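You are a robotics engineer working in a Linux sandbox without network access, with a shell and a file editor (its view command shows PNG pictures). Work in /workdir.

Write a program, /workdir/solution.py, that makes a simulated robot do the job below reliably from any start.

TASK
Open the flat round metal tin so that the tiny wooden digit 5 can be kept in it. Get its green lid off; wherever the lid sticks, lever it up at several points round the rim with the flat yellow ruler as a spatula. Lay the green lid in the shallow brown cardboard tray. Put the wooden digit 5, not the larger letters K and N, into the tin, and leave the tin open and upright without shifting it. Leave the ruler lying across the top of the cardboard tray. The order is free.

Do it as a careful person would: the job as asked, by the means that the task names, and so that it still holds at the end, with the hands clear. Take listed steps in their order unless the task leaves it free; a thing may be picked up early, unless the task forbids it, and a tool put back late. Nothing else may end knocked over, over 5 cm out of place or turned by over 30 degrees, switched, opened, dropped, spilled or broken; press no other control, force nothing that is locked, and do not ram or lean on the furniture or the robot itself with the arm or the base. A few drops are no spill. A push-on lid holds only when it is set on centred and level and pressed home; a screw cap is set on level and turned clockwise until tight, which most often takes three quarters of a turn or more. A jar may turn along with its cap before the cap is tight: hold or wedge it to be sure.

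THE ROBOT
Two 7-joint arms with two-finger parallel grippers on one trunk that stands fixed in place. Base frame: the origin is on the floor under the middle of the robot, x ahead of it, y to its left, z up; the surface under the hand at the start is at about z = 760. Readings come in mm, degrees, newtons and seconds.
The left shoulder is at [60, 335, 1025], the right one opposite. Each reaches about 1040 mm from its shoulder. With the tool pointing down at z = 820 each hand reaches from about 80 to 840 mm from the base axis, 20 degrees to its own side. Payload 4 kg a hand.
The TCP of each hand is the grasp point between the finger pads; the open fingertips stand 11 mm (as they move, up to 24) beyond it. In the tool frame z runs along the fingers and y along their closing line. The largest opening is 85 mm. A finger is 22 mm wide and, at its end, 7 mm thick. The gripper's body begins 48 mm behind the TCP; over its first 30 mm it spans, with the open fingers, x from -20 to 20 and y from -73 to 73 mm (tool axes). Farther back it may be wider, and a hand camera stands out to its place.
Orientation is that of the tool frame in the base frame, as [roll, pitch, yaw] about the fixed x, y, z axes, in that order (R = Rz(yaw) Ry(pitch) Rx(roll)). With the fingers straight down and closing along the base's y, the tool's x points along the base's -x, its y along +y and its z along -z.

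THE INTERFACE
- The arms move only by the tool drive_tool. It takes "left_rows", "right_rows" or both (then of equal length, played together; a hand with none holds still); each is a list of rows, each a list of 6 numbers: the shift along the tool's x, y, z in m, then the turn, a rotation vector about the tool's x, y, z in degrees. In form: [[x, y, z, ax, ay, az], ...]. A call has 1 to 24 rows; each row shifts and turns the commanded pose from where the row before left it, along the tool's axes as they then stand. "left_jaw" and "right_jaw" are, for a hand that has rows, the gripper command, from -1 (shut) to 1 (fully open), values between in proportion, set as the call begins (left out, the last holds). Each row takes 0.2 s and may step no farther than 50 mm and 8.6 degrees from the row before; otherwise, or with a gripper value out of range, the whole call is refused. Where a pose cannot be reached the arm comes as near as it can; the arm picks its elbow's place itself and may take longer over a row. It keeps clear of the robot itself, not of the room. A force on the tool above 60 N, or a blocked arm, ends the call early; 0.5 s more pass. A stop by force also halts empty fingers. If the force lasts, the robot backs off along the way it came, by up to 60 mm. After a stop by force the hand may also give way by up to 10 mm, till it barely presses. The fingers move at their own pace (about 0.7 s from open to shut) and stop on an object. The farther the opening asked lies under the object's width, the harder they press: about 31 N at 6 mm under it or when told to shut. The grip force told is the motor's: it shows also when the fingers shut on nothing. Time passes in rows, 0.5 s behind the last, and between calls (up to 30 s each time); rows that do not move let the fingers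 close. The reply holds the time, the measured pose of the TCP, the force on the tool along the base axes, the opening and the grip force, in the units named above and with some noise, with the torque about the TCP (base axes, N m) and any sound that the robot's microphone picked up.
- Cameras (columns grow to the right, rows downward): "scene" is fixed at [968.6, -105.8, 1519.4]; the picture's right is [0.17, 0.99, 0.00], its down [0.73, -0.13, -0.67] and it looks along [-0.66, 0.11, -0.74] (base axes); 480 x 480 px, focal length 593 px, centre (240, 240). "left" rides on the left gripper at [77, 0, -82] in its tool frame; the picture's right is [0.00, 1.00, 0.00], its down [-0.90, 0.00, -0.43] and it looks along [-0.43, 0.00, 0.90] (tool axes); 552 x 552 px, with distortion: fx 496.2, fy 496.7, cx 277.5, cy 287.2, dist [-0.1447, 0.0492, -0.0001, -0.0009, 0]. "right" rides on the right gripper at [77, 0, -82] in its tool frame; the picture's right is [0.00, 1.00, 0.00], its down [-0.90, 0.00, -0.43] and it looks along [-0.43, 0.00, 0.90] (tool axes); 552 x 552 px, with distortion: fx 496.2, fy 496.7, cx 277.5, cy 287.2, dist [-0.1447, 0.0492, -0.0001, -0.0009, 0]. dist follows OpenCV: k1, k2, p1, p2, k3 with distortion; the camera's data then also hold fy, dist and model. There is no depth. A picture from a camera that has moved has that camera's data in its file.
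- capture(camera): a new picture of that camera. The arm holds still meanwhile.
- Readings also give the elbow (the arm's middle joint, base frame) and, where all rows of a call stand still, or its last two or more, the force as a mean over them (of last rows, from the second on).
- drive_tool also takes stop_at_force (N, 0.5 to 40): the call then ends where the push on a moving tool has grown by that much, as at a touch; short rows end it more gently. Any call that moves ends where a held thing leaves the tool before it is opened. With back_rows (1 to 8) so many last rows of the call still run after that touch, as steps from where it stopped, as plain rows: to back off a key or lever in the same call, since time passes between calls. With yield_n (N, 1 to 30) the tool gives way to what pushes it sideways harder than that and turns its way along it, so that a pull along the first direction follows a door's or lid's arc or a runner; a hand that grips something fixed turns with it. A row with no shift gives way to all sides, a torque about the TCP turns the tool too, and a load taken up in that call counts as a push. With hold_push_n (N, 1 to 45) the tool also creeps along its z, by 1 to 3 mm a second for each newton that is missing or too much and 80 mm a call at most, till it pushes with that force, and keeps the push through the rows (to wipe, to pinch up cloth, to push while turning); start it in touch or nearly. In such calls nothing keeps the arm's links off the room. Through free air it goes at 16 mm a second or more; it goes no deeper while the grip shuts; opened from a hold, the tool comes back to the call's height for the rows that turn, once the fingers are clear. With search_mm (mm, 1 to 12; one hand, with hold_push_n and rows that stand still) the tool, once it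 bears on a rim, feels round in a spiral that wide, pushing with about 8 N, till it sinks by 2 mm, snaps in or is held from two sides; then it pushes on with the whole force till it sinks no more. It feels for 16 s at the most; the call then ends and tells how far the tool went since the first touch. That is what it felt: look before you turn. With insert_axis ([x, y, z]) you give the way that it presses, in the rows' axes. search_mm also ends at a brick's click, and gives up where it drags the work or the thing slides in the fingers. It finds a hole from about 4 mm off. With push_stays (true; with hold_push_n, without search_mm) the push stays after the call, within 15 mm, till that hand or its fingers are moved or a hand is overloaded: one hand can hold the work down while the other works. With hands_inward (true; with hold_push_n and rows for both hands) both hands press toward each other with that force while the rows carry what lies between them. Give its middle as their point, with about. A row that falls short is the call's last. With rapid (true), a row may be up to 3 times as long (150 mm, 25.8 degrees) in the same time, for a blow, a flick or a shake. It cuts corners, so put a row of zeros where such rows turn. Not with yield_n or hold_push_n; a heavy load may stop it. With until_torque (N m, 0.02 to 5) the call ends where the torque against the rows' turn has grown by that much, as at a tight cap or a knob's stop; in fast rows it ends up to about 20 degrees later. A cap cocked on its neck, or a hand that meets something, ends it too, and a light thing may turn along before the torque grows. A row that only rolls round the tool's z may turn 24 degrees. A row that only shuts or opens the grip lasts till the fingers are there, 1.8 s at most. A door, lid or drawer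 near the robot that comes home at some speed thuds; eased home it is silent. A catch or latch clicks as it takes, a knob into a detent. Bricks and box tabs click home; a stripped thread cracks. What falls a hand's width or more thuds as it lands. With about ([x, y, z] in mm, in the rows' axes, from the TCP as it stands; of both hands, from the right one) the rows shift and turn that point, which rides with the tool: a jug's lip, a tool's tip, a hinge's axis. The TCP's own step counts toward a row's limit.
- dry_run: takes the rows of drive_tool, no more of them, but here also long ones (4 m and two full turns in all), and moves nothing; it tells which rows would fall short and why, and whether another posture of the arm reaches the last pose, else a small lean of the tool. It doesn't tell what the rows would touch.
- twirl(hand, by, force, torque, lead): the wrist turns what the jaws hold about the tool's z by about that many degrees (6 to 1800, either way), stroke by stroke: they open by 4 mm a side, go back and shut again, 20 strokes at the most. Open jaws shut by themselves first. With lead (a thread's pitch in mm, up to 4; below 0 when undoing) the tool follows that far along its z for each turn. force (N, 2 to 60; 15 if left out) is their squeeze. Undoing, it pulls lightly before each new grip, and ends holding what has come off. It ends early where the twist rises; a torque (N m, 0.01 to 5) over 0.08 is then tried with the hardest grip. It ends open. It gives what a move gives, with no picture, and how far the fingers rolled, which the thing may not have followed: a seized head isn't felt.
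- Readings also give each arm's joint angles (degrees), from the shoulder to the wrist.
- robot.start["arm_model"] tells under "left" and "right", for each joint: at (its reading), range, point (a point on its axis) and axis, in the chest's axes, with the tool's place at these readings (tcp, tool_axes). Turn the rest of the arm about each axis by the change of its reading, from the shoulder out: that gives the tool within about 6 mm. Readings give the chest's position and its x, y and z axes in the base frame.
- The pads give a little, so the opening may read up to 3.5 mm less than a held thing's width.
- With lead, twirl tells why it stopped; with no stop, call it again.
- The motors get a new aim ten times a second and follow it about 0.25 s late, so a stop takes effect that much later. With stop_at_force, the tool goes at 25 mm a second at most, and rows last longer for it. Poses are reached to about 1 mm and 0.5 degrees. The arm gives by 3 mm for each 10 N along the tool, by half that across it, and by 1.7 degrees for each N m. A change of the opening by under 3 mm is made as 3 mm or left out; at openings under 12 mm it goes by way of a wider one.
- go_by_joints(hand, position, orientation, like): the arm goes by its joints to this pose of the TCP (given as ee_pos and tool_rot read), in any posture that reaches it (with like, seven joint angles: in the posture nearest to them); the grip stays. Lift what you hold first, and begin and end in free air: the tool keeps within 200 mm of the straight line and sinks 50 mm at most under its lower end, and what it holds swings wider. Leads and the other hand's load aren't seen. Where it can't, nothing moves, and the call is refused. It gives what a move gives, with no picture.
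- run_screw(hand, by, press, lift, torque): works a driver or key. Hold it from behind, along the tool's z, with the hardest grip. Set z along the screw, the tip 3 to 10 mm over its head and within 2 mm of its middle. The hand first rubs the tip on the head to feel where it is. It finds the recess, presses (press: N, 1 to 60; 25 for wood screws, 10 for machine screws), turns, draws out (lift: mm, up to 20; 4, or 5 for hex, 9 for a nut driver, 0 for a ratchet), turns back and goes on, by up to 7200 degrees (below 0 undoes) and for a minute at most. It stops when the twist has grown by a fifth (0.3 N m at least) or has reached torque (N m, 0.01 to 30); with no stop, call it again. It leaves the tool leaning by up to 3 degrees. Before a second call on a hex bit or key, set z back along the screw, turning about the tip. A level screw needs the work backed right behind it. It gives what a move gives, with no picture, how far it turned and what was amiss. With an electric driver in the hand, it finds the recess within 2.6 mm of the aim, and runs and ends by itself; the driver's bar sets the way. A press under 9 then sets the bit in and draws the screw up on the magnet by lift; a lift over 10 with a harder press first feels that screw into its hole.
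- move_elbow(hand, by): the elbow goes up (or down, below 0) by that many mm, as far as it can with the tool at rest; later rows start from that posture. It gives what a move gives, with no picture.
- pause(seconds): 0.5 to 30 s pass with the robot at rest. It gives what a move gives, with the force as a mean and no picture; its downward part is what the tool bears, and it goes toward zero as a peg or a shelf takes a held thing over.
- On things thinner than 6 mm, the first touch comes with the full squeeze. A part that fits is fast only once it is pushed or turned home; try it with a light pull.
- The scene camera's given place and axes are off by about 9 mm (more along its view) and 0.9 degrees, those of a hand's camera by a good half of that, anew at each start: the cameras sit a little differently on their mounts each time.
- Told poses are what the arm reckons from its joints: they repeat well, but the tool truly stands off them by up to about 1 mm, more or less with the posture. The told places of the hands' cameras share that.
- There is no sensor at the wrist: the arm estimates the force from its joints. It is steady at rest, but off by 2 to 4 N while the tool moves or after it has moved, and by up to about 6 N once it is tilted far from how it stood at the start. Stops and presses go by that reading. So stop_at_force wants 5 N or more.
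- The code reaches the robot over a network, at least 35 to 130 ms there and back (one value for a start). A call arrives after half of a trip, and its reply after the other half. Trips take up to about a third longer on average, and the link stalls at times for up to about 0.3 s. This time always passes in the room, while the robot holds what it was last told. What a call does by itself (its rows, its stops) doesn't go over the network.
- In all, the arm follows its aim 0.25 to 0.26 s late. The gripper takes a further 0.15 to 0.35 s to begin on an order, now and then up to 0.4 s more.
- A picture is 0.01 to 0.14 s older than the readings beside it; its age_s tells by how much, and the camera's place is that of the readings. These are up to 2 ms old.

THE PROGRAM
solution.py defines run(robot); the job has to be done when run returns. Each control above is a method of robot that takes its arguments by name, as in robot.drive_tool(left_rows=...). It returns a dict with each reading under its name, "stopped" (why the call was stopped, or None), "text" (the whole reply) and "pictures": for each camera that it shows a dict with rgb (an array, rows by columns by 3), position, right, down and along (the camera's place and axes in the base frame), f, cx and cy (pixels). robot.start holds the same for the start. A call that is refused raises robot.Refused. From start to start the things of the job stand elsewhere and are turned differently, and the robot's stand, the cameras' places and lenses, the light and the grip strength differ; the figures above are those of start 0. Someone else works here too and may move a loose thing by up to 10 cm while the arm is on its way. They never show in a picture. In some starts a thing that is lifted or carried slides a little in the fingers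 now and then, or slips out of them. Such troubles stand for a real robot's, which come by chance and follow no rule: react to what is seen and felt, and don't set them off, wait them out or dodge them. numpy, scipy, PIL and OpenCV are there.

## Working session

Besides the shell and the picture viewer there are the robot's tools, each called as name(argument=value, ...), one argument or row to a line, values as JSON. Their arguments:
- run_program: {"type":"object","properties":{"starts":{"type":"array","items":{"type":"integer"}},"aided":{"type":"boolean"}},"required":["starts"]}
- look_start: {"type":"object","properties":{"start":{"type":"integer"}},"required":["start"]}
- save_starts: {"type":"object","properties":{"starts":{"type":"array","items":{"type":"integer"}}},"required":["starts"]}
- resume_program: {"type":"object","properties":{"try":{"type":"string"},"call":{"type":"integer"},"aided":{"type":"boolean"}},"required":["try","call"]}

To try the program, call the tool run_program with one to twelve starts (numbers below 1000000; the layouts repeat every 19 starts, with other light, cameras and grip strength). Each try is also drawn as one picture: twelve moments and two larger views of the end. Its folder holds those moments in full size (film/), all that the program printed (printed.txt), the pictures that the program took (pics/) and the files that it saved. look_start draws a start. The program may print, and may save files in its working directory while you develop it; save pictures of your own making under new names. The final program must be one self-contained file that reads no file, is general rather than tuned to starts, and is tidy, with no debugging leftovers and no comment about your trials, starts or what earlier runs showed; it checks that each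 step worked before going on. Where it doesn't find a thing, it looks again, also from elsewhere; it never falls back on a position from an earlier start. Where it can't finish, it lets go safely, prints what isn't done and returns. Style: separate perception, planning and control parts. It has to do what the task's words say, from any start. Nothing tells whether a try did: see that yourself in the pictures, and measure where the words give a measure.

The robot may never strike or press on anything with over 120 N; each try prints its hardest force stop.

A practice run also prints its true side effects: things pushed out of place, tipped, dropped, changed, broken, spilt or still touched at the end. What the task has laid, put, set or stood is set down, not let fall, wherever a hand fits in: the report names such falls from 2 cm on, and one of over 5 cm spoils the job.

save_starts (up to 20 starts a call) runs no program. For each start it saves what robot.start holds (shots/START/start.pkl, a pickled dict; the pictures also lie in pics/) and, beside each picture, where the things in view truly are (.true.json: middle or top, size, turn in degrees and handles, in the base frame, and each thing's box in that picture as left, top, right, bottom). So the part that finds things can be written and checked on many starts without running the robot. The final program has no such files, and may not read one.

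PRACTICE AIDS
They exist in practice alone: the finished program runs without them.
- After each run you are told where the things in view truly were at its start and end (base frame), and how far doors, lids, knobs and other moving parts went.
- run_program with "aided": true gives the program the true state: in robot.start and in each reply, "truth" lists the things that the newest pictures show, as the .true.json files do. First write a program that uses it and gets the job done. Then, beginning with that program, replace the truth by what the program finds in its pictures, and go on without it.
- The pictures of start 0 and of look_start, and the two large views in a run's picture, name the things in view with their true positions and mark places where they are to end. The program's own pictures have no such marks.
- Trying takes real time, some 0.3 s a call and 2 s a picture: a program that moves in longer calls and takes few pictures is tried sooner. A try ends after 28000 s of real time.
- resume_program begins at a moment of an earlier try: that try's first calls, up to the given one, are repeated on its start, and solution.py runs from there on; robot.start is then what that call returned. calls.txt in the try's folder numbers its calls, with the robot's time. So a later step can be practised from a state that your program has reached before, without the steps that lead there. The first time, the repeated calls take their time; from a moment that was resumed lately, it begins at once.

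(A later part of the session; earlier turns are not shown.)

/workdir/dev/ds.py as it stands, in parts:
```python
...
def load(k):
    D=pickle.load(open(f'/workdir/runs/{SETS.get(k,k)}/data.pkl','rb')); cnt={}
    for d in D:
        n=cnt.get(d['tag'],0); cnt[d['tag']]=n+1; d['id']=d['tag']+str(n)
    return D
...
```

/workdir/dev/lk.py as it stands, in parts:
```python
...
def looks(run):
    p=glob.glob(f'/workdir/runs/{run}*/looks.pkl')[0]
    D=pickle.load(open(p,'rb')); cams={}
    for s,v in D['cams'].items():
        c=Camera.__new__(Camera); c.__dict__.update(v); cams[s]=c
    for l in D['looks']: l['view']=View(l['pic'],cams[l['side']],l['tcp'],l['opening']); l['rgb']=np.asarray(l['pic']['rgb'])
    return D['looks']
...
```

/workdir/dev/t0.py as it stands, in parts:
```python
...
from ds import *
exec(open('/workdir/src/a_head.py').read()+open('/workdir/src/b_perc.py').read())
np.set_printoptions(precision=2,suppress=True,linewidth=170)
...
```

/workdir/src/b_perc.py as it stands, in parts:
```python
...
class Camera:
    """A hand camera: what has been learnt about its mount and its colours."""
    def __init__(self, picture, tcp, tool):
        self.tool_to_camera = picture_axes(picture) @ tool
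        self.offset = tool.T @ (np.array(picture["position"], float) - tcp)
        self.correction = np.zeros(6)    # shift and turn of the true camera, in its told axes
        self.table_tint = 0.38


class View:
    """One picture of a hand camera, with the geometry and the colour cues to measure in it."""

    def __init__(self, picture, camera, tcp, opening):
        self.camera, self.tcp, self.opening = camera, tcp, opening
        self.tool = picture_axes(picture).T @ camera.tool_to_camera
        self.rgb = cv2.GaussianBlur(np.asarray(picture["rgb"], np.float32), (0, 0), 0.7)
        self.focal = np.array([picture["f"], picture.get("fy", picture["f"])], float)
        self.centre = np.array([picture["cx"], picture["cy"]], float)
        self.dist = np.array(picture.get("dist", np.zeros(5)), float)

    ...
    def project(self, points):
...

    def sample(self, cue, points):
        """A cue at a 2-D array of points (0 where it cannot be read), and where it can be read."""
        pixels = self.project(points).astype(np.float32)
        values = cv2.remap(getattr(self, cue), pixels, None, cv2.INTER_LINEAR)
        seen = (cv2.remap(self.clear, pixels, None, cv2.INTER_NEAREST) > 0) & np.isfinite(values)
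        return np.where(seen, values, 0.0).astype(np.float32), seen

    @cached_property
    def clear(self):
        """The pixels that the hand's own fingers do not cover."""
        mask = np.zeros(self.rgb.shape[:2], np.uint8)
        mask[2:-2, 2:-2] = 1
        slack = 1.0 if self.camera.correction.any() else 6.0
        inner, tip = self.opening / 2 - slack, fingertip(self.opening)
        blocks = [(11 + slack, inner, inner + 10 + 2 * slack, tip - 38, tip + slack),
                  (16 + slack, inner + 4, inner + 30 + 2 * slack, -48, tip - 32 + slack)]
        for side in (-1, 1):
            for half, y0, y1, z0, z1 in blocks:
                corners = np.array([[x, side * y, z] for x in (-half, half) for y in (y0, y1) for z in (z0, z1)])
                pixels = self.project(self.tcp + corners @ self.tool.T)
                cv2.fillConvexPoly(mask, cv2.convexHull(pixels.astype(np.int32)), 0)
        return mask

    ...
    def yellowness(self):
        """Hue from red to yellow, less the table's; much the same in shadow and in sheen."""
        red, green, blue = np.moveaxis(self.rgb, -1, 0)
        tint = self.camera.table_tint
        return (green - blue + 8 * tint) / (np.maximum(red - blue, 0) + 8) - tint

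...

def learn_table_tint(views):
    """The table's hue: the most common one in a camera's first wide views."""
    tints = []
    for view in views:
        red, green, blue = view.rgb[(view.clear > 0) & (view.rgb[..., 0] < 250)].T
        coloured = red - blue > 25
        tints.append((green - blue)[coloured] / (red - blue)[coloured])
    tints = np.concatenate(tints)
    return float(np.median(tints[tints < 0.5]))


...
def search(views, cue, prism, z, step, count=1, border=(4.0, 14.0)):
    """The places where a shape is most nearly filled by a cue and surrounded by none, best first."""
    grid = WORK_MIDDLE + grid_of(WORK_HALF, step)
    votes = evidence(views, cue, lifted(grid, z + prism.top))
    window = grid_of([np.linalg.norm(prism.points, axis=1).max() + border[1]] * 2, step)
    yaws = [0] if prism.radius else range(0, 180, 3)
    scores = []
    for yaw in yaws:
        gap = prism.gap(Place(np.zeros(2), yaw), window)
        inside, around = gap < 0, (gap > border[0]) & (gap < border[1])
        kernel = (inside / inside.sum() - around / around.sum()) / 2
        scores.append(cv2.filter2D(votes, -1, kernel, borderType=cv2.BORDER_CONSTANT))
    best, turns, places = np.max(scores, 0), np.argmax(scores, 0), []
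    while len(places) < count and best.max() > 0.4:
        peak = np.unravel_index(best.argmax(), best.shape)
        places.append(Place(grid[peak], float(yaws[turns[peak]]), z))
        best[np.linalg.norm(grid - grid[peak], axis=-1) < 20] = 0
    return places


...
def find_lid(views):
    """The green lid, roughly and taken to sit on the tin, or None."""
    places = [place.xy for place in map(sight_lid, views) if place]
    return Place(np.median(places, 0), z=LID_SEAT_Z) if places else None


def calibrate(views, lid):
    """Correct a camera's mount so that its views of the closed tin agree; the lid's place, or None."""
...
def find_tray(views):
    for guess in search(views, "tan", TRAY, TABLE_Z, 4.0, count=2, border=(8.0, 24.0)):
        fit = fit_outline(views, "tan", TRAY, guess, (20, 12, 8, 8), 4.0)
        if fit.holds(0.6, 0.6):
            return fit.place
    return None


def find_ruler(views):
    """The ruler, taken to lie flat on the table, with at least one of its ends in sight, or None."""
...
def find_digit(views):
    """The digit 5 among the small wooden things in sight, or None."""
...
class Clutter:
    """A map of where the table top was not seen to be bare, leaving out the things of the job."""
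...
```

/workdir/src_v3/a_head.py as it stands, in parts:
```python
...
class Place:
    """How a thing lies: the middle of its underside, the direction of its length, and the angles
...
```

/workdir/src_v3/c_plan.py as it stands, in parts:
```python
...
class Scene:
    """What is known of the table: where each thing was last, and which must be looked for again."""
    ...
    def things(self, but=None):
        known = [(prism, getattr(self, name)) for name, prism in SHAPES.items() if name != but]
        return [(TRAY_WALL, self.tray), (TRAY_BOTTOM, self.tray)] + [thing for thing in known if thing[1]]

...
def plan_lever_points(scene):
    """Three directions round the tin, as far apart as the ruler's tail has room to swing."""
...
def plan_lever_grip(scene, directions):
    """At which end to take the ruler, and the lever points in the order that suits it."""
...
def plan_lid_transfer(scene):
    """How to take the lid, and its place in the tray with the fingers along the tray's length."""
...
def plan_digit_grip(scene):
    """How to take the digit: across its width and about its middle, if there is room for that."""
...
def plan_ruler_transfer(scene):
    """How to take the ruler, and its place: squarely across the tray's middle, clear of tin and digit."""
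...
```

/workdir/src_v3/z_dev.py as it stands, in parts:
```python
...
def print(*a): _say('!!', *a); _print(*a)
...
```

run_program(
  starts=[49,50,51,52,53,54,55,56,57,58,59,60],
  aided=true,
)

```text
start 49: the program ran to its end; ended at 357 s after 179 calls; force stops 0; side effects: none; picture: runs/017_start49/film.png
truly, at the start (base frame, mm): tin lid middle [570.0, 0.0, 775.0], turned 90.0 degrees; carton lid top [521.0, -203.0, 764.0], turned 65.0 degrees; wooden digit five middle [485.0, 43.0, 761.0], turned -83.0 degrees; needle tin middle [570.0, 0.0, 768.0], turned 90.0 degrees; ruler middle [470.0, 242.0, 761.0], turned 93.0 degrees; box lid middle [521.0, -203.0, 772.0], turned 65.0 degrees; napkin holder middle [715.0, 325.0, 797.0], turned 93.0 degrees; slotted base middle [670.0, 90.0, 763.0], turned 94.0 degrees; plain panel middle [698.0, -197.0, 761.0], turned 85.0 degrees; wooden letter n middle [680.0, -295.0, 761.0], turned 65.0 degrees; wooden letter k middle [700.0, -330.0, 761.0], turned 110.0 degrees; engraved panel middle [708.0, -73.0, 761.0], turned 96.0 degrees; napkin holder middle [792.0, 323.0, 797.0], turned 89.0 degrees; napkin holder middle [728.0, 450.0, 797.0], turned 86.0 degrees
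truly, at the end (base frame, mm): tin lid middle [532.0, -181.0, 769.0], turned 85.0 degrees; carton lid top [521.0, -203.0, 764.0], turned 65.0 degrees; wooden digit five middle [570.0, 1.0, 765.0], turned -82.0 degrees; needle tin middle [570.0, 1.0, 768.0], turned 90.0 degrees; ruler middle [521.0, -203.0, 786.0], turned 155.0 degrees; box lid middle [521.0, -203.0, 772.0], turned 65.0 degrees; napkin holder middle [715.0, 325.0, 797.0], turned 93.0 degrees; wooden letter k middle [700.0, -330.0, 761.0], turned 110.0 degrees; wooden letter n middle [680.0, -295.0, 761.0], turned 65.0 degrees; plain panel middle [698.0, -197.0, 761.0], turned 85.0 degrees
Trouble: the digit is not where it was
The job is done.
t 357 calls 179 pics 45

start 50: the program did not end by itself; ended at 98 s after 53 calls; force stops 0; side effects: none; picture: runs/017_start50/film.png
truly, at the start (base frame, mm): tin lid middle [570.0, 100.0, 775.0], turned 90.0 degrees; carton lid top [496.0, -109.0, 764.0], turned 102.0 degrees; wooden digit five middle [613.0, 43.0, 761.0], turned -119.0 degrees; needle tin middle [570.0, 100.0, 768.0], turned 90.0 degrees; ruler middle [412.0, 196.0, 761.0], turned -79.0 degrees; box lid middle [496.0, -109.0, 772.0], turned 102.0 degrees; wooden letter n middle [680.0, -195.0, 761.0], turned 65.0 degrees; wooden letter k middle [700.0, -230.0, 761.0], turned 110.0 degrees; plain panel middle [698.0, -97.0, 761.0], turned 85.0 degrees; slotted base middle [670.0, 190.0, 763.0], turned 94.0 degrees; engraved panel middle [708.0, 27.0, 761.0], turned 96.0 degrees; napkin holder middle [715.0, 425.0, 797.0], turned 93.0 degrees; napkin holder middle [792.0, 423.0, 797.0], turned 89.0 degrees
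truly, at the end (base frame, mm): tin lid middle [570.0, 100.0, 775.0], turned 90.0 degrees; carton lid top [496.0, -109.0, 764.0], turned 102.0 degrees; wooden digit five middle [613.0, 43.0, 761.0], turned -119.0 degrees; needle tin middle [570.0, 100.0, 768.0], turned 90.0 degrees; ruler middle [412.0, 196.0, 761.0], turned -79.0 degrees; box lid middle [496.0, -109.0, 772.0], turned 102.0 degrees; slotted base middle [670.0, 190.0, 763.0], turned 94.0 degrees; engraved panel middle [708.0, 27.0, 761.0], turned 96.0 degrees; plain panel middle [698.0, -97.0, 761.0], turned 85.0 degrees; wooden letter n middle [680.0, -195.0, 761.0], turned 65.0 degrees; wooden letter k middle [700.0, -230.0, 761.0], turned 110.0 degrees

start 51: the program ran to its end; ended at 362 s after 167 calls; force stops 0; side effects: none; picture: runs/017_start51/film.png
truly, at the start (base frame, mm): tin lid middle [570.0, 0.0, 775.0], turned 90.0 degrees; carton lid top [509.0, -191.0, 764.0], turned -83.0 degrees; wooden digit five middle [477.0, 128.0, 761.0], turned -35.0 degrees; needle tin middle [570.0, 0.0, 768.0], turned 90.0 degrees; ruler middle [379.0, 17.0, 761.0], turned -82.0 degrees; box lid middle [509.0, -191.0, 772.0], turned -83.0 degrees; slotted base middle [670.0, 90.0, 763.0], turned 94.0 degrees; wooden letter n middle [680.0, -295.0, 761.0], turned 65.0 degrees; plain panel middle [698.0, -197.0, 761.0], turned 85.0 degrees; napkin holder middle [715.0, 325.0, 797.0], turned 93.0 degrees
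truly, at the end (base frame, mm): tin lid middle [506.0, -167.0, 769.0], turned 86.0 degrees; carton lid top [509.0, -191.0, 764.0], turned -83.0 degrees; wooden digit five middle [571.0, -3.0, 765.0], turned -34.0 degrees; needle tin middle [572.0, -2.0, 768.0], turned 91.0 degrees; ruler middle [509.0, -190.0, 786.0], turned 7.0 degrees; box lid middle [509.0, -191.0, 772.0], turned -83.0 degrees; napkin holder middle [715.0, 325.0, 797.0], turned 93.0 degrees; wooden letter k middle [700.0, -330.0, 761.0], turned 110.0 degrees; wooden letter n middle [680.0, -295.0, 761.0], turned 65.0 degrees; plain panel middle [698.0, -197.0, 761.0], turned 85.0 degrees
The job is done.
t 362 calls 167 pics 42

start 52: the program ran to its end; ended at 341 s after 172 calls; force stops 0; side effects: none; picture: runs/017_start52/film.png
truly, at the start (base frame, mm): tin lid middle [520.0, 0.0, 775.0], turned 90.0 degrees; carton lid top [464.0, -263.0, 764.0], turned 53.0 degrees; wooden digit five middle [430.0, 128.0, 761.0], turned -164.0 degrees; needle tin middle [520.0, 0.0, 768.0], turned 90.0 degrees; ruler middle [352.0, 183.0, 761.0], turned -109.0 degrees; box lid middle [464.0, -263.0, 772.0], turned 53.0 degrees; slotted base middle [620.0, 90.0, 763.0], turned 94.0 degrees; napkin holder middle [665.0, 325.0, 797.0], turned 93.0 degrees; wooden letter n middle [630.0, -295.0, 761.0], turned 65.0 degrees; wooden letter k middle [650.0, -330.0, 761.0], turned 110.0 degrees; plain panel middle [648.0, -197.0, 761.0], turned 85.0 degrees; napkin holder middle [742.0, 323.0, 797.0], turned 89.0 degrees; napkin holder middle [678.0, 450.0, 797.0], turned 86.0 degrees; engraved panel middle [658.0, -73.0, 761.0], turned 96.0 degrees; varnish bottle middle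 [857.0, 220.0, 820.0], turned 152.0 degrees; napkin holder middle [785.0, 429.0, 798.0], turned 84.0 degrees
truly, at the end (base frame, mm): tin lid middle [479.0, -243.0, 769.0], turned 92.0 degrees; carton lid top [464.0, -263.0, 764.0], turned 53.0 degrees; wooden digit five middle [521.0, -1.0, 765.0], turned -164.0 degrees; needle tin middle [521.0, 0.0, 768.0], turned 90.0 degrees; ruler middle [463.0, -262.0, 786.0], turned -37.0 degrees; box lid middle [464.0, -263.0, 772.0], turned 53.0 degrees; napkin holder middle [665.0, 325.0, 797.0], turned 93.0 degrees; wooden letter k middle [650.0, -330.0, 761.0], turned 110.0 degrees; wooden letter n middle [630.0, -295.0, 761.0], turned 65.0 degrees; plain panel middle [648.0, -197.0, 761.0], turned 85.0 degrees
The job is done.
t 341 calls 172 pics 42

start 53: the program ran to its end; ended at 385 s after 181 calls; force stops 0; side effects: none; picture: runs/017_start53/film.png
truly, at the start (base frame, mm): tin lid middle [520.0, 50.0, 775.0], turned 90.0 degrees; carton lid top [446.0, -204.0, 764.0], turned -94.0 degrees; wooden digit five middle [575.0, 189.0, 761.0], turned 80.0 degrees; needle tin middle [520.0, 50.0, 768.0], turned 90.0 degrees; ruler middle [337.0, 251.0, 761.0], turned -77.0 degrees; box lid middle [446.0, -204.0, 772.0], turned -94.0 degrees; slotted base middle [620.0, 140.0, 763.0], turned 94.0 degrees; wooden letter n middle [630.0, -245.0, 761.0], turned 65.0 degrees; wooden letter k middle [650.0, -280.0, 761.0], turned 110.0 degrees; plain panel middle [648.0, -147.0, 761.0], turned 85.0 degrees; napkin holder middle [665.0, 375.0, 797.0], turned 93.0 degrees; engraved panel middle [658.0, -23.0, 761.0], turned 96.0 degrees; napkin holder middle [742.0, 373.0, 797.0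], turned 89.0 degrees; varnish bottle middle [857.0, 270.0, 820.0], turned 152.0 degrees; sanding block middle [850.0, -270.0, 775.0], turned 170.0 degrees; scorched panel middle [849.0, -116.0, 761.0], turned 102.0 degrees
truly, at the end (base frame, mm): tin lid middle [447.0, -179.0, 769.0], turned 85.0 degrees; carton lid top [446.0, -204.0, 764.0], turned -94.0 degrees; wooden digit five middle [520.0, 50.0, 765.0], turned 79.0 degrees; needle tin middle [520.0, 50.0, 768.0], turned 90.0 degrees; ruler middle [446.0, -204.0, 786.0], turned -4.0 degrees; box lid middle [446.0, -204.0, 772.0], turned -94.0 degrees; napkin holder middle [665.0, 375.0, 797.0], turned 93.0 degrees; wooden letter k middle [650.0, -280.0, 761.0], turned 110.0 degrees; napkin holder middle [742.0, 373.0, 797.0], turned 89.0 degrees; wooden letter n middle [630.0, -245.0, 761.0], turned 65.0 degrees; slotted base middle [620.0, 140.0, 763.0], turned 94.0 degrees; plain panel middle [648.0, -147.0, 761.0], turned 85.0 degrees
Trouble: the digit is not where it was
The job is done.
t 385 calls 181 pics 45

start 54: the program ran to its end; ended at 448 s after 214 calls; force stops 0; side effects: none; picture: runs/017_start54/film.png
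truly, at the start (base frame, mm): tin lid middle [470.0, 50.0, 775.0], turned 90.0 degrees; carton lid top [420.0, -170.0, 764.0], turned 90.0 degrees; wooden digit five middle [473.0, -12.0, 761.0], turned -83.0 degrees; needle tin middle [470.0, 50.0, 768.0], turned 90.0 degrees; ruler middle [386.0, 293.0, 761.0], turned -54.0 degrees; box lid middle [420.0, -170.0, 772.0], turned 90.0 degrees; wooden letter n middle [580.0, -245.0, 761.0], turned 65.0 degrees; wooden letter k middle [600.0, -280.0, 761.0], turned 110.0 degrees; plain panel middle [598.0, -147.0, 761.0], turned 85.0 degrees; engraved panel middle [608.0, -23.0, 761.0], turned 96.0 degrees; napkin holder middle [615.0, 375.0, 797.0], turned 93.0 degrees; slotted base middle [570.0, 140.0, 763.0], turned 94.0 degrees; napkin holder middle [692.0, 373.0, 797.0], turned 89.0 degrees; sanding block middle [800.0, -270.0, 775.0], turned 170.0 degrees; scorched panel middle [799.0, -116.0, 761.0], turned 102.0 degrees; napkin holder middle [628.0, 500.0, 797.0], turned 86.0 degrees
truly, at the end (base frame, mm): tin lid middle [420.0, -145.0, 769.0], turned 91.0 degrees; carton lid top [420.0, -170.0, 764.0], turned 90.0 degrees; wooden digit five middle [471.0, 46.0, 765.0], turned -83.0 degrees; needle tin middle [471.0, 47.0, 768.0], turned 92.0 degrees; ruler middle [419.0, -171.0, 786.0], turned -180.0 degrees; box lid middle [420.0, -170.0, 772.0], turned 90.0 degrees; napkin holder middle [628.0, 500.0, 797.0], turned 86.0 degrees; napkin holder middle [615.0, 375.0, 797.0], turned 93.0 degrees; napkin holder middle [615.0, 625.0, 797.0], turned 88.0 degrees; napkin holder middle [692.0, 373.0, 797.0], turned 89.0 degrees; wooden letter k middle [600.0, -280.0, 761.0], turned 110.0 degrees; napkin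 holder middle [735.0, 480.0, 798.0], turned 84.0 degrees; wooden letter n middle [580.0, -245.0, 761.0], turned 65.0 degrees; napkin holder middle [715.0, 607.0, 798.0], turned 86.0 degrees; mixing cup middle [550.0, 750.0, 781.0], turned 90.0 degrees; slotted base middle [570.0, 140.0, 763.0], turned 94.0 degrees
Trouble: the load has left the fingers
Trouble: the load has left the fingers
The job is done.
t 448 calls 214 pics 53

start 55: the program ran to its end; ended at 518 s after 263 calls; force stops 0; side effects: none; picture: runs/017_start55/film.png
truly, at the start (base frame, mm): tin lid middle [520.0, 0.0, 775.0], turned 90.0 degrees; carton lid top [411.0, -197.0, 764.0], turned 80.0 degrees; wooden digit five middle [444.0, 55.0, 761.0], turned 52.0 degrees; needle tin middle [520.0, 0.0, 768.0], turned 90.0 degrees; ruler middle [370.0, 174.0, 761.0], turned -94.0 degrees; box lid middle [411.0, -197.0, 772.0], turned 80.0 degrees; plain panel middle [648.0, -197.0, 761.0], turned 85.0 degrees; wooden letter n middle [630.0, -295.0, 761.0], turned 65.0 degrees; wooden letter k middle [650.0, -330.0, 761.0], turned 110.0 degrees; engraved panel middle [658.0, -73.0, 761.0], turned 96.0 degrees; slotted base middle [620.0, 90.0, 763.0], turned 94.0 degrees; napkin holder middle [665.0, 325.0, 797.0], turned 93.0 degrees; scorched panel middle [849.0, -166.0, 761.0], turned 102.0 degrees; sanding block middle [850.0, -320.0, 775.0], turned 170.0 degrees
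truly, at the end (base frame, mm): tin lid middle [415.0, -172.0, 769.0], turned 92.0 degrees; carton lid top [411.0, -197.0, 764.0], turned 80.0 degrees; wooden digit five middle [520.0, -2.0, 765.0], turned 51.0 degrees; needle tin middle [520.0, -1.0, 768.0], turned 90.0 degrees; ruler middle [411.0, -195.0, 786.0], turned -11.0 degrees; box lid middle [411.0, -197.0, 772.0], turned 80.0 degrees; napkin holder middle [665.0, 325.0, 797.0], turned 93.0 degrees; wooden letter k middle [650.0, -330.0, 761.0], turned 110.0 degrees; wooden letter n middle [630.0, -295.0, 761.0], turned 65.0 degrees; plain panel middle [648.0, -197.0, 761.0], turned 85.0 degrees
Trouble: the load has left the fingers
Trouble: the load has left the fingers
Trouble: the load has left the fingers
Trouble: the load has left the fingers
Trouble: the load has left the fingers
The job is done.
t 518 calls 263 pics 64

start 56: the program ran to its end; ended at 414 s after 230 calls; force stops 0; side effects: none; picture: runs/017_start56/film.png
truly, at the start (base frame, mm): tin lid middle [470.0, 0.0, 775.0], turned 90.0 degrees; carton lid top [413.0, -193.0, 764.0], turned 98.0 degrees; wooden digit five middle [395.0, 237.0, 761.0], turned -122.0 degrees; needle tin middle [470.0, 0.0, 768.0], turned 90.0 degrees; ruler middle [286.0, 129.0, 761.0], turned 82.0 degrees; box lid middle [413.0, -193.0, 772.0], turned 98.0 degrees; wooden letter n middle [580.0, -295.0, 761.0], turned 65.0 degrees; plain panel middle [598.0, -197.0, 761.0], turned 85.0 degrees; wooden letter k middle [600.0, -330.0, 761.0], turned 110.0 degrees; napkin holder middle [615.0, 325.0, 797.0], turned 93.0 degrees; engraved panel middle [608.0, -73.0, 761.0], turned 96.0 degrees; slotted base middle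 [570.0, 90.0, 763.0], turned 94.0 degrees; napkin holder middle [692.0, 323.0, 797.0], turned 89.0 degrees; napkin holder middle [628.0, 450.0, 797.0], turned 86.0 degrees; sanding block middle [800.0, -320.0, 775.0], turned 170.0 degrees; scorched panel middle [799.0, -166.0, 761.0], turned 102.0 degrees
truly, at the end (base frame, mm): tin lid middle [409.0, -169.0, 769.0], turned 87.0 degrees; carton lid top [413.0, -193.0, 764.0], turned 98.0 degrees; wooden digit five middle [470.0, -1.0, 765.0], turned -109.0 degrees; needle tin middle [470.0, 0.0, 768.0], turned 90.0 degrees; ruler middle [414.0, -192.0, 786.0], turned -172.0 degrees; box lid middle [413.0, -193.0, 772.0], turned 98.0 degrees; napkin holder middle [615.0, 325.0, 797.0], turned 93.0 degrees; wooden letter n middle [580.0, -295.0, 761.0], turned 65.0 degrees; plain panel middle [598.0, -197.0, 761.0], turned 85.0 degrees
Trouble: the load has left the fingers
Trouble: the load has left the fingers
Trouble: the load has left the fingers
Trouble: the load has left the fingers
Trouble: the load has left the fingers
The job is done.
t 414 calls 230 pics 58

start 57: the program ran to its end; ended at 346 s after 172 calls; force stops 0; side effects: none; picture: runs/017_start57/film.png
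truly, at the start (base frame, mm): tin lid middle [520.0, 50.0, 775.0], turned 90.0 degrees; carton lid top [409.0, -164.0, 764.0], turned -130.0 degrees; wooden digit five middle [576.0, -22.0, 761.0], turned -101.0 degrees; needle tin middle [520.0, 50.0, 768.0], turned 90.0 degrees; ruler middle [387.0, 291.0, 761.0], turned -150.0 degrees; box lid middle [409.0, -164.0, 772.0], turned -130.0 degrees; plain panel middle [648.0, -147.0, 761.0], turned 85.0 degrees; wooden letter n middle [630.0, -245.0, 761.0], turned 65.0 degrees; wooden letter k middle [650.0, -280.0, 761.0], turned 110.0 degrees; engraved panel middle [658.0, -23.0, 761.0], turned 96.0 degrees; slotted base middle [620.0, 140.0, 763.0], turned 94.0 degrees; napkin holder middle [665.0, 375.0, 797.0], turned 93.0 degrees; napkin holder middle [742.0, 373.0, 797.0], turned 89.0 degrees; scorched panel middle [849.0, -116.0, 761.0], turned 102.0 degrees; sanding block middle [850.0, -270.0, 775.0], turned 170.0 degrees; napkin holder middle [678.0, 500.0, 797.0], turned 86.0 degrees
truly, at the end (base frame, mm): tin lid middle [426.0, -144.0, 769.0], turned 70.0 degrees; carton lid top [409.0, -164.0, 764.0], turned -130.0 degrees; wooden digit five middle [520.0, 50.0, 765.0], turned -100.0 degrees; needle tin middle [520.0, 50.0, 768.0], turned 90.0 degrees; ruler middle [408.0, -162.0, 786.0], turned 140.0 degrees; box lid middle [409.0, -164.0, 772.0], turned -130.0 degrees; napkin holder middle [678.0, 500.0, 797.0], turned 86.0 degrees; napkin holder middle [665.0, 375.0, 797.0], turned 93.0 degrees; napkin holder middle [665.0, 625.0, 797.0], turned 88.0 degrees; napkin holder middle [742.0, 373.0, 797.0], turned 89.0 degrees; mixing cup middle [600.0, 750.0, 781.0], turned 90.0 degrees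; napkin holder middle [785.0, 480.0, 798.0], turned 84.0 degrees; napkin holder middle [765.0, 607.0, 798.0], turned 86.0 degrees; slotted base middle [620.0, 140.0, 763.0], turned 94.0 degrees; plain panel middle [648.0, -147.0, 761.0], turned 85.0 degrees; glue cap middle [670.0, 806.0, 771.0], turned -144.0 degrees
The job is done.
t 346 calls 172 pics 42

start 58: the simulator could not run this start; take another

start 59: the program ran to its end; ended at 448 s after 204 calls; force stops 0; side effects: none; picture: runs/017_start59/film.png
truly, at the start (base frame, mm): tin lid middle [470.0, 50.0, 775.0], turned 90.0 degrees; carton lid top [423.0, -192.0, 764.0], turned -56.0 degrees; wooden digit five middle [514.0, 208.0, 761.0], turned 119.0 degrees; needle tin middle [470.0, 50.0, 768.0], turned 90.0 degrees; ruler middle [355.0, 211.0, 761.0], turned -70.0 degrees; box lid middle [423.0, -192.0, 772.0], turned -56.0 degrees; slotted base middle [570.0, 140.0, 763.0], turned 94.0 degrees; napkin holder middle [615.0, 375.0, 797.0], turned 93.0 degrees; napkin holder middle [692.0, 373.0, 797.0], turned 89.0 degrees; plain panel middle [598.0, -147.0, 761.0], turned 85.0 degrees; wooden letter n middle [580.0, -245.0, 761.0], turned 65.0 degrees; engraved panel middle [608.0, -23.0, 761.0], turned 96.0 degrees; varnish bottle middle [807.0, 270.0, 820.0], turned 152.0 degrees; napkin holder middle [628.0, 500.0, 797.0], turned 86.0 degrees; wooden letter k middle [600.0, -280.0, 761.0], turned 110.0 degrees; bottle cap middle [800.0, 359.0, 768.0], turned 90.0 degrees
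truly, at the end (base frame, mm): tin lid middle [408.0, -171.0, 769.0], turned 94.0 degrees; carton lid top [423.0, -192.0, 764.0], turned -56.0 degrees; wooden digit five middle [469.0, 52.0, 765.0], turned 132.0 degrees; needle tin middle [469.0, 52.0, 768.0], turned 90.0 degrees; ruler middle [422.0, -192.0, 786.0], turned 35.0 degrees; box lid middle [423.0, -192.0, 772.0], turned -56.0 degrees; napkin holder middle [615.0, 375.0, 797.0], turned 93.0 degrees; wooden letter k middle [600.0, -280.0, 761.0], turned 110.0 degrees; wooden letter n middle [580.0, -245.0, 761.0], turned 65.0 degrees; slotted base middle [570.0, 140.0, 763.0], turned 94.0 degrees; plain panel middle [598.0, -147.0, 761.0], turned 85.0 degrees
Trouble: the fingers did not shut on the thing
Trouble: the load has left the fingers
The job is done.
t 448 calls 204 pics 48

start 60: the program ran to its end; ended at 372 s after 198 calls; force stops 0; side effects: none; picture: runs/017_start60/film.png
truly, at the start (base frame, mm): tin lid middle [520.0, 50.0, 775.0], turned 90.0 degrees; carton lid top [456.0, -112.0, 764.0], turned -28.0 degrees; wooden digit five middle [394.0, 209.0, 761.0], turned 99.0 degrees; needle tin middle [520.0, 50.0, 768.0], turned 90.0 degrees; ruler middle [427.0, 145.0, 761.0], turned 174.0 degrees; box lid middle [456.0, -112.0, 772.0], turned -28.0 degrees; napkin holder middle [665.0, 375.0, 797.0], turned 93.0 degrees; slotted base middle [620.0, 140.0, 763.0], turned 94.0 degrees; plain panel middle [648.0, -147.0, 761.0], turned 85.0 degrees; wooden letter n middle [630.0, -245.0, 761.0], turned 65.0 degrees; engraved panel middle [658.0, -23.0, 761.0], turned 96.0 degrees; napkin holder middle [742.0, 373.0, 797.0], turned 89.0 degrees;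 napkin holder middle [678.0, 500.0, 797.0], turned 86.0 degrees; wooden letter k middle [650.0, -280.0, 761.0], turned 110.0 degrees
truly, at the end (base frame, mm): tin lid middle [434.0, -101.0, 769.0], turned 92.0 degrees; carton lid top [456.0, -112.0, 764.0], turned -28.0 degrees; wooden digit five middle [519.0, 49.0, 765.0], turned 100.0 degrees; needle tin middle [519.0, 49.0, 768.0], turned 90.0 degrees; ruler middle [465.0, -136.0, 786.0], turned 62.0 degrees; box lid middle [456.0, -112.0, 772.0], turned -28.0 degrees; wooden letter k middle [650.0, -280.0, 761.0], turned 110.0 degrees; wooden letter n middle [630.0, -245.0, 761.0], turned 65.0 degrees; slotted base middle [620.0, 140.0, 763.0], turned 94.0 degrees; plain panel middle [648.0, -147.0, 761.0], turned 85.0 degrees
Trouble: the ruler is not where it was
Trouble: the fingers did not shut on the thing
The job is done.
t 372 calls 198 pics 49
```

```bash
cd /workdir; ls -la runs/017_start50 runs/017_start58 2>&1 | head -40; cat runs/017_start50/printed.txt; tail -15 runs/017_start50/calls.txt | cut -c1-300; ls runs/017_start50/pics | tail -5; ls -la --time-style=full-iso runs | tail -14; df -h /workdir; free -m
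```

```text
runs/017_start50:
total 1108
drwxr-xr-x  4 agent agent    4096 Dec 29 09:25 .
drwxr-xr-x 82 agent agent    4096 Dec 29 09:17 ..
-rw-r--r--  1 agent agent    1045 Jan  1  1970 calls.txt
drwxr-xr-x  2 agent agent    4096 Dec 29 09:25 film
-rw-r--r--  1 agent agent 1037182 Jan  1  1970 film.png
drwxr-xr-x  2 agent agent    4096 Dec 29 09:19 pics
-rw-r--r--  1 agent agent       0 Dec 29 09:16 printed.txt
-rw-r--r--  1 agent agent   73262 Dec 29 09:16 solution.py

runs/017_start58:
total 88
drwxr-xr-x  4 agent agent  4096 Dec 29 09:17 .
drwxr-xr-x 82 agent agent  4096 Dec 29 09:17 ..
drwxr-xr-x  2 agent agent  4096 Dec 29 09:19 .link
drwxr-xr-x  2 agent agent  4096 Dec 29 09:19 pics
-rw-r--r--  1 agent agent     0 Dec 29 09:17 printed.txt
-rw-r--r--  1 agent agent 73262 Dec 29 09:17 solution.py
39 65.7 s drive_tool
40 65.8 s capture
41 69.1 s drive_tool
42 69.2 s capture
43 70.6 s drive_tool
44 70.7 s capture
45 89.1 s drive_tool
46 90.9 s drive_tool
47 91.0 s capture
48 92.0 s drive_tool
49 94.0 s drive_tool
50 94.1 s capture
51 95.4 s drive_tool
52 96.4 s drive_tool
53 97.8 s drive_tool
054_left.png
059_left.json
059_left.png
062_left.json
062_left.png
drwxr-xr-x  4 agent agent 4096 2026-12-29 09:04:54.489889406 +0000 016_start46
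drwxr-xr-x  4 agent agent 4096 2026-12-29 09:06:54.921883998 +0000 016_start47
drwxr-xr-x  4 agent agent 4096 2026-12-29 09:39:34.357796002 +0000 017_start49
drwxr-xr-x  4 agent agent 4096 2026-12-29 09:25:49.601833041 +0000 017_start50
drwxr-xr-x  4 agent agent 4096 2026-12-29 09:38:10.121799785 +0000 017_start51
drwxr-xr-x  4 agent agent 4096 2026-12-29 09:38:55.773797735 +0000 017_start52
drwxr-xr-x  4 agent agent 4096 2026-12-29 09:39:06.977797231 +0000 017_start53
drwxr-xr-x  4 agent agent 4096 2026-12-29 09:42:00.365789445 +0000 017_start54
drwxr-xr-x  4 agent agent 4096 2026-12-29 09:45:25.885780215 +0000 017_start55
drwxr-xr-x  4 agent agent 4096 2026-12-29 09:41:54.101789726 +0000 017_start56
drwxr-xr-x  4 agent agent 4096 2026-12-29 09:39:53.525795141 +0000 017_start57
drwxr-xr-x  4 agent agent 4096 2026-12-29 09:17:38.981855074 +0000 017_start58
drwxr-xr-x  4 agent agent 4096 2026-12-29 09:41:14.861791488 +0000 017_start59
drwxr-xr-x  4 agent agent 4096 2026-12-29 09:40:58.337792230 +0000 017_start60
Filesystem      Size  Used Avail Use% Mounted on
/dev/vda        252G  5.5G   76G   7% /
               total        used        free      shared  buff/cache   available
Mem:            3984         356        3403          13         450        3628
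Swap:              0           0           0
```

View /workdir/runs/017_start50/film.png

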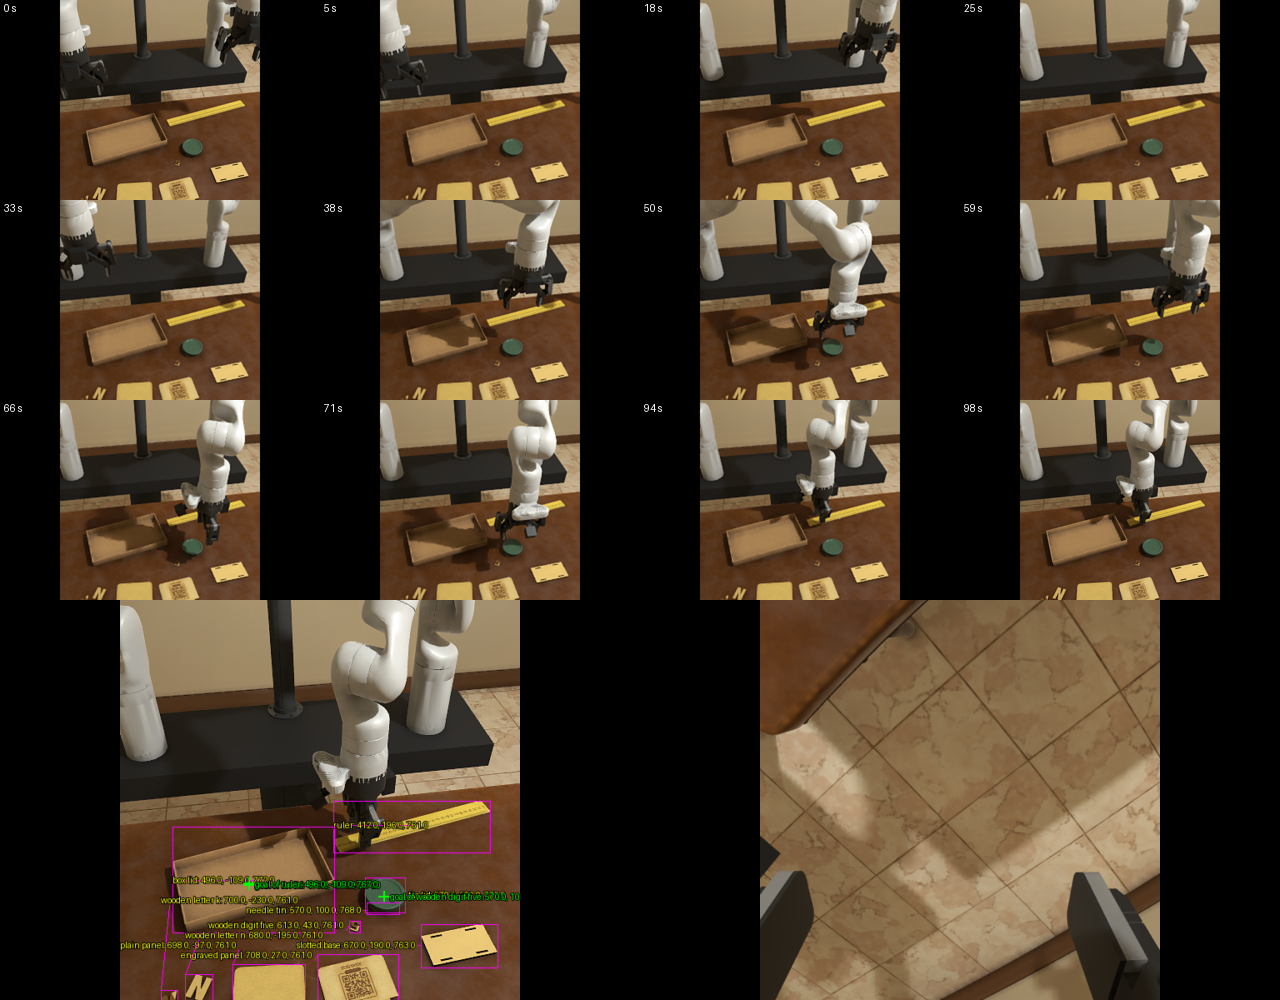

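```bash
cd /workdir && cat > dev/mem.py <<'EOF'
# peak memory and time of the survey's perception on saved pictures
import sys,pickle,resource,time,glob
exec(''.join(open(f'/workdir/src/{n}.py').read() for n in('a_head','b_perc','c_plan')))
np.set_printoptions(precision=2,suppress=True,linewidth=170)
rss=lambda: resource.getrusage(resource.RUSAGE_SELF).ru_maxrss//1024
print('imports',rss())
D=pickle.load(open(glob.glob(f'/workdir/runs/{sys.argv[1]}*/looks.pkl')[0],'rb')); L=D['looks'][:18]; cams={}
for s,v in D['cams'].items():
    c=Camera.__new__(Camera); c.__dict__.update(v); c.correction=np.zeros(6); cams[s]=c
del D
print('loaded',rss())
T=time.process_time()
def step(n,r=''):
    global T
    print(n,rss(),'MB',round(time.process_time()-T,1),'s',r); T=time.process_time()
V=[View(l['pic'],cams[l['side']],l['tcp'],l['opening']) for l in L]; step('views')
step('tint',(learn_table_tint(V[:3]),learn_table_tint(V[3:6])))
lid=find_lid(V[:6]); step('lid',lid)
lid=calibrate(V[6:12],lid); lid=calibrate(V[12:],lid); step('calib',lid)
sc=Scene(lid=lid,tin=Place(lid.xy))
sc.tray=find_tray(V); step('tray',sc.tray)
sc.ruler=find_ruler(V); step('ruler',sc.ruler)
sc.digit=find_digit(V[:6]); step('digit',sc.digit)
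sc.clutter=Clutter(V,sc.things()); step('clutter',sc.clutter.cells.sum())
p=plan_lever_points(sc); step('points',p)
step('grip',plan_lever_grip(sc,p))
step('lid',plan_lid_transfer(sc)); step('ruler',plan_ruler_transfer(sc)); step('digit',plan_digit_grip(sc))
EOF
python3 dev/mem.py 017_start49
```

```text
imports 93
loaded 132
views 175 MB 0.1 s 
tint 191 MB 0.1 s (0.39107203483581543, 0.40628933906555176)
lid 207 MB 0.2 s Place(xy=array([563.55,  11.84]), yaw=0.0, z=771.0, slope=0.0, roll=0.0)
calib 257 MB 2.0 s Place(xy=array([570.15,   0.16]), yaw=0.0, z=771.0, slope=0.0, roll=0.0)
tray 359 MB 1.0 s Place(xy=array([ 520.65, -203.21]), yaw=np.float64(65.00512264984238), z=np.float64(760.0), slope=np.float64(0.0), roll=np.float64(0.0))
ruler 430 MB 1.2 s Place(xy=array([469.98, 241.76]), yaw=np.float64(92.6186602178777), z=np.float64(760.0), slope=np.float64(0.0), roll=np.float64(0.0))
digit 440 MB 3.1 s Place(xy=array([485.,  44.]), yaw=278.0, z=760.0, slope=0.0, roll=0.0)
clutter 440 MB 0.3 s 8799
points 440 MB 0.0 s [np.float64(85.0), np.float64(145.0), np.float64(205.0)]
grip 440 MB 0.9 s (Grip(name='ruler', side='left', spot=array([-111.,    0.]), turn=0.0, width=34.0, depth=0.0), [np.float64(85.0), np.float64(145.0), np.float64(205.0)])
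lid 440 MB 0.0 s (Grip(name='lid', side='right', spot=array([0., 0.]), turn=160, width=66.0, depth=-1.0), Place(xy=array([ 531.21, -180.55]), yaw=np.float64(-364.9948773501576), z=764.0, slope=0.0, roll=0.0))
ruler 440 MB 0.7 s (Grip(name='ruler', side='left', spot=array([30.,  0.]), turn=0.0, width=34.0, depth=np.float64(0.0)), Place(xy=array([ 520.65, -203.21]), yaw=np.float64(155.00512264984238), z=785.0, slope=0.0, roll=0.0))
digit 440 MB 0.1 s Grip(name='digit', side='right', spot=array([0., 0.]), turn=270, width=14.0, depth=0.0)
```

```bash
cd /workdir && cat dev/ed.py && python3 - <<'EOF'
s=open('/workdir/src/b_perc.py').read()
i=s.index('class View:'); j=s.index('    @cached_property\n    def brightest'); k=s.index('def learn_table_tint')
view=s[i:j]; cues=s[j:k]
cues=cues.replace('self.camera.table_tint','self.table_tint')
colours='''class Colours:
    """The colour cues of a picture."""

    def __init__(self, pixels, table_tint):
        self.rgb = cv2.GaussianBlur(pixels.astype(np.float32), (0, 0), 0.7)
        self.table_tint = table_tint

'''+cues
view=view.replace('with the geometry and the colour cues to measure in it','with the geometry to measure in it')
view=view.replace('''        self.rgb = cv2.GaussianBlur(np.asarray(picture["rgb"], np.float32), (0, 0), 0.7)
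''','''        self.pixels = np.asarray(picture["rgb"])
        self.last_cue = {}
''')
view=view.replace('''        pixels = self.project(points).astype(np.float32)
        values = cv2.remap(getattr(self, cue), pixels, None, cv2.INTER_LINEAR)
''','''        if cue not in self.last_cue:
            self.last_cue = {cue: getattr(self.colours(), cue)}
        pixels = self.project(points).astype(np.float32)
        values = cv2.remap(self.last_cue[cue], pixels, None, cv2.INTER_LINEAR)
''')
view=view.replace('''    def sample(self''','''    def colours(self):
        return Colours(self.pixels, self.camera.table_tint)

    def sample(self''')
view=view.replace('self.rgb.shape[:2]','self.pixels.shape[:2]')
s=s[:i]+colours+view+'\n'+s[k:]
s=s.replace('''        red, green, blue = view.rgb[(view.clear > 0) & (view.rgb[..., 0] < 250)].T
''','''        rgb = view.colours().rgb
        red, green, blue = rgb[(view.clear > 0) & (rgb[..., 0] < 250)].T
''')
s=s.replace('''    yaws = [0] if prism.radius else range(0, 180, 3)
    scores = []
    for yaw in yaws:
''','''    best, yaws, places = np.zeros_like(votes), np.zeros_like(votes), []
    for yaw in [0] if prism.radius else range(0, 180, 3):
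''').replace('''        scores.append(cv2.filter2D(votes, -1, kernel, borderType=cv2.BORDER_CONSTANT))
    best, turns, places = np.max(scores, 0), np.argmax(scores, 0), []
''','''        scores = cv2.filter2D(votes, -1, kernel, borderType=cv2.BORDER_CONSTANT)
        yaws[scores > best] = yaw
        best = np.maximum(best, scores)
''').replace('float(yaws[turns[peak]])','float(yaws[peak])')
open('/workdir/src/b_perc.py','w').write(s)
EOF
python3 dev/mem.py 017_start49; sed -n 1,30p src/b_perc.py
```

```text
def sub(f,a,b,n=1):
    f='/workdir/src/'+f+('' if f.endswith('.py') else '.py'); s=open(f).read(); assert s.count(a)>=1,(f,a); open(f,'w').write(s.replace(a,b) if n==0 else s.replace(a,b,n))
def between(f,a,b,new):
    f='/workdir/src/'+f+('' if f.endswith('.py') else '.py'); s=open(f).read(); i=s.index(a); j=s.index(b,i+1) if b else len(s); open(f,'w').write(s[:i]+new+s[j:])
imports 93
loaded 132
views 132 MB 0.0 s 
tint 137 MB 0.1 s (0.39107203483581543, 0.40628933906555176)
lid 137 MB 0.3 s Place(xy=array([563.55,  11.84]), yaw=0.0, z=771.0, slope=0.0, roll=0.0)
calib 159 MB 2.8 s Place(xy=array([570.15,   0.16]), yaw=0.0, z=771.0, slope=0.0, roll=0.0)
tray 159 MB 1.0 s Place(xy=array([ 520.65, -203.21]), yaw=np.float64(65.00512264984238), z=np.float64(760.0), slope=np.float64(0.0), roll=np.float64(0.0))
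ruler 165 MB 1.5 s Place(xy=array([469.98, 241.76]), yaw=np.float64(92.6186602178777), z=np.float64(760.0), slope=np.float64(0.0), roll=np.float64(0.0))
digit 217 MB 4.2 s Place(xy=array([485.,  44.]), yaw=278.0, z=760.0, slope=0.0, roll=0.0)
clutter 217 MB 0.5 s 8799
points 217 MB 0.0 s [np.float64(85.0), np.float64(145.0), np.float64(205.0)]
grip 217 MB 0.8 s (Grip(name='ruler', side='left', spot=array([-111.,    0.]), turn=0.0, width=34.0, depth=0.0), [np.float64(85.0), np.float64(145.0), np.float64(205.0)])
lid 217 MB 0.0 s (Grip(name='lid', side='right', spot=array([0., 0.]), turn=160, width=66.0, depth=-1.0), Place(xy=array([ 531.21, -180.55]), yaw=np.float64(-364.9948773501576), z=764.0, slope=0.0, roll=0.0))
ruler 217 MB 0.7 s (Grip(name='ruler', side='left', spot=array([30.,  0.]), turn=0.0, width=34.0, depth=np.float64(0.0)), Place(xy=array([ 520.65, -203.21]), yaw=np.float64(155.00512264984238), z=785.0, slope=0.0, roll=0.0))
digit 217 MB 0.1 s Grip(name='digit', side='right', spot=array([0., 0.]), turn=270, width=14.0, depth=0.0)


# ======================================================================================
# Perception
# ======================================================================================

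WORK_MIDDLE, WORK_HALF = np.array([440.0, 20.0]), (340.0, 560.0)     # the part of the table in reach


def ramp(values, low, high):
    return np.clip((values - low) / (high - low), 0.0, 1.0).astype(np.float32)


def picture_axes(picture):
    return np.array([picture[key] for key in ("right", "down", "along")], float)


class Camera:
    """A hand camera: what has been learnt about its mount and its colours."""

    def __init__(self, picture, tcp, tool):
        self.tool_to_camera = picture_axes(picture) @ tool
        self.offset = tool.T @ (np.array(picture["position"], float) - tcp)
        self.correction = np.zeros(6)    # shift and turn of the true camera, in its told axes
        self.table_tint = 0.38


class Colours:
    """The colour cues of a picture."""
```

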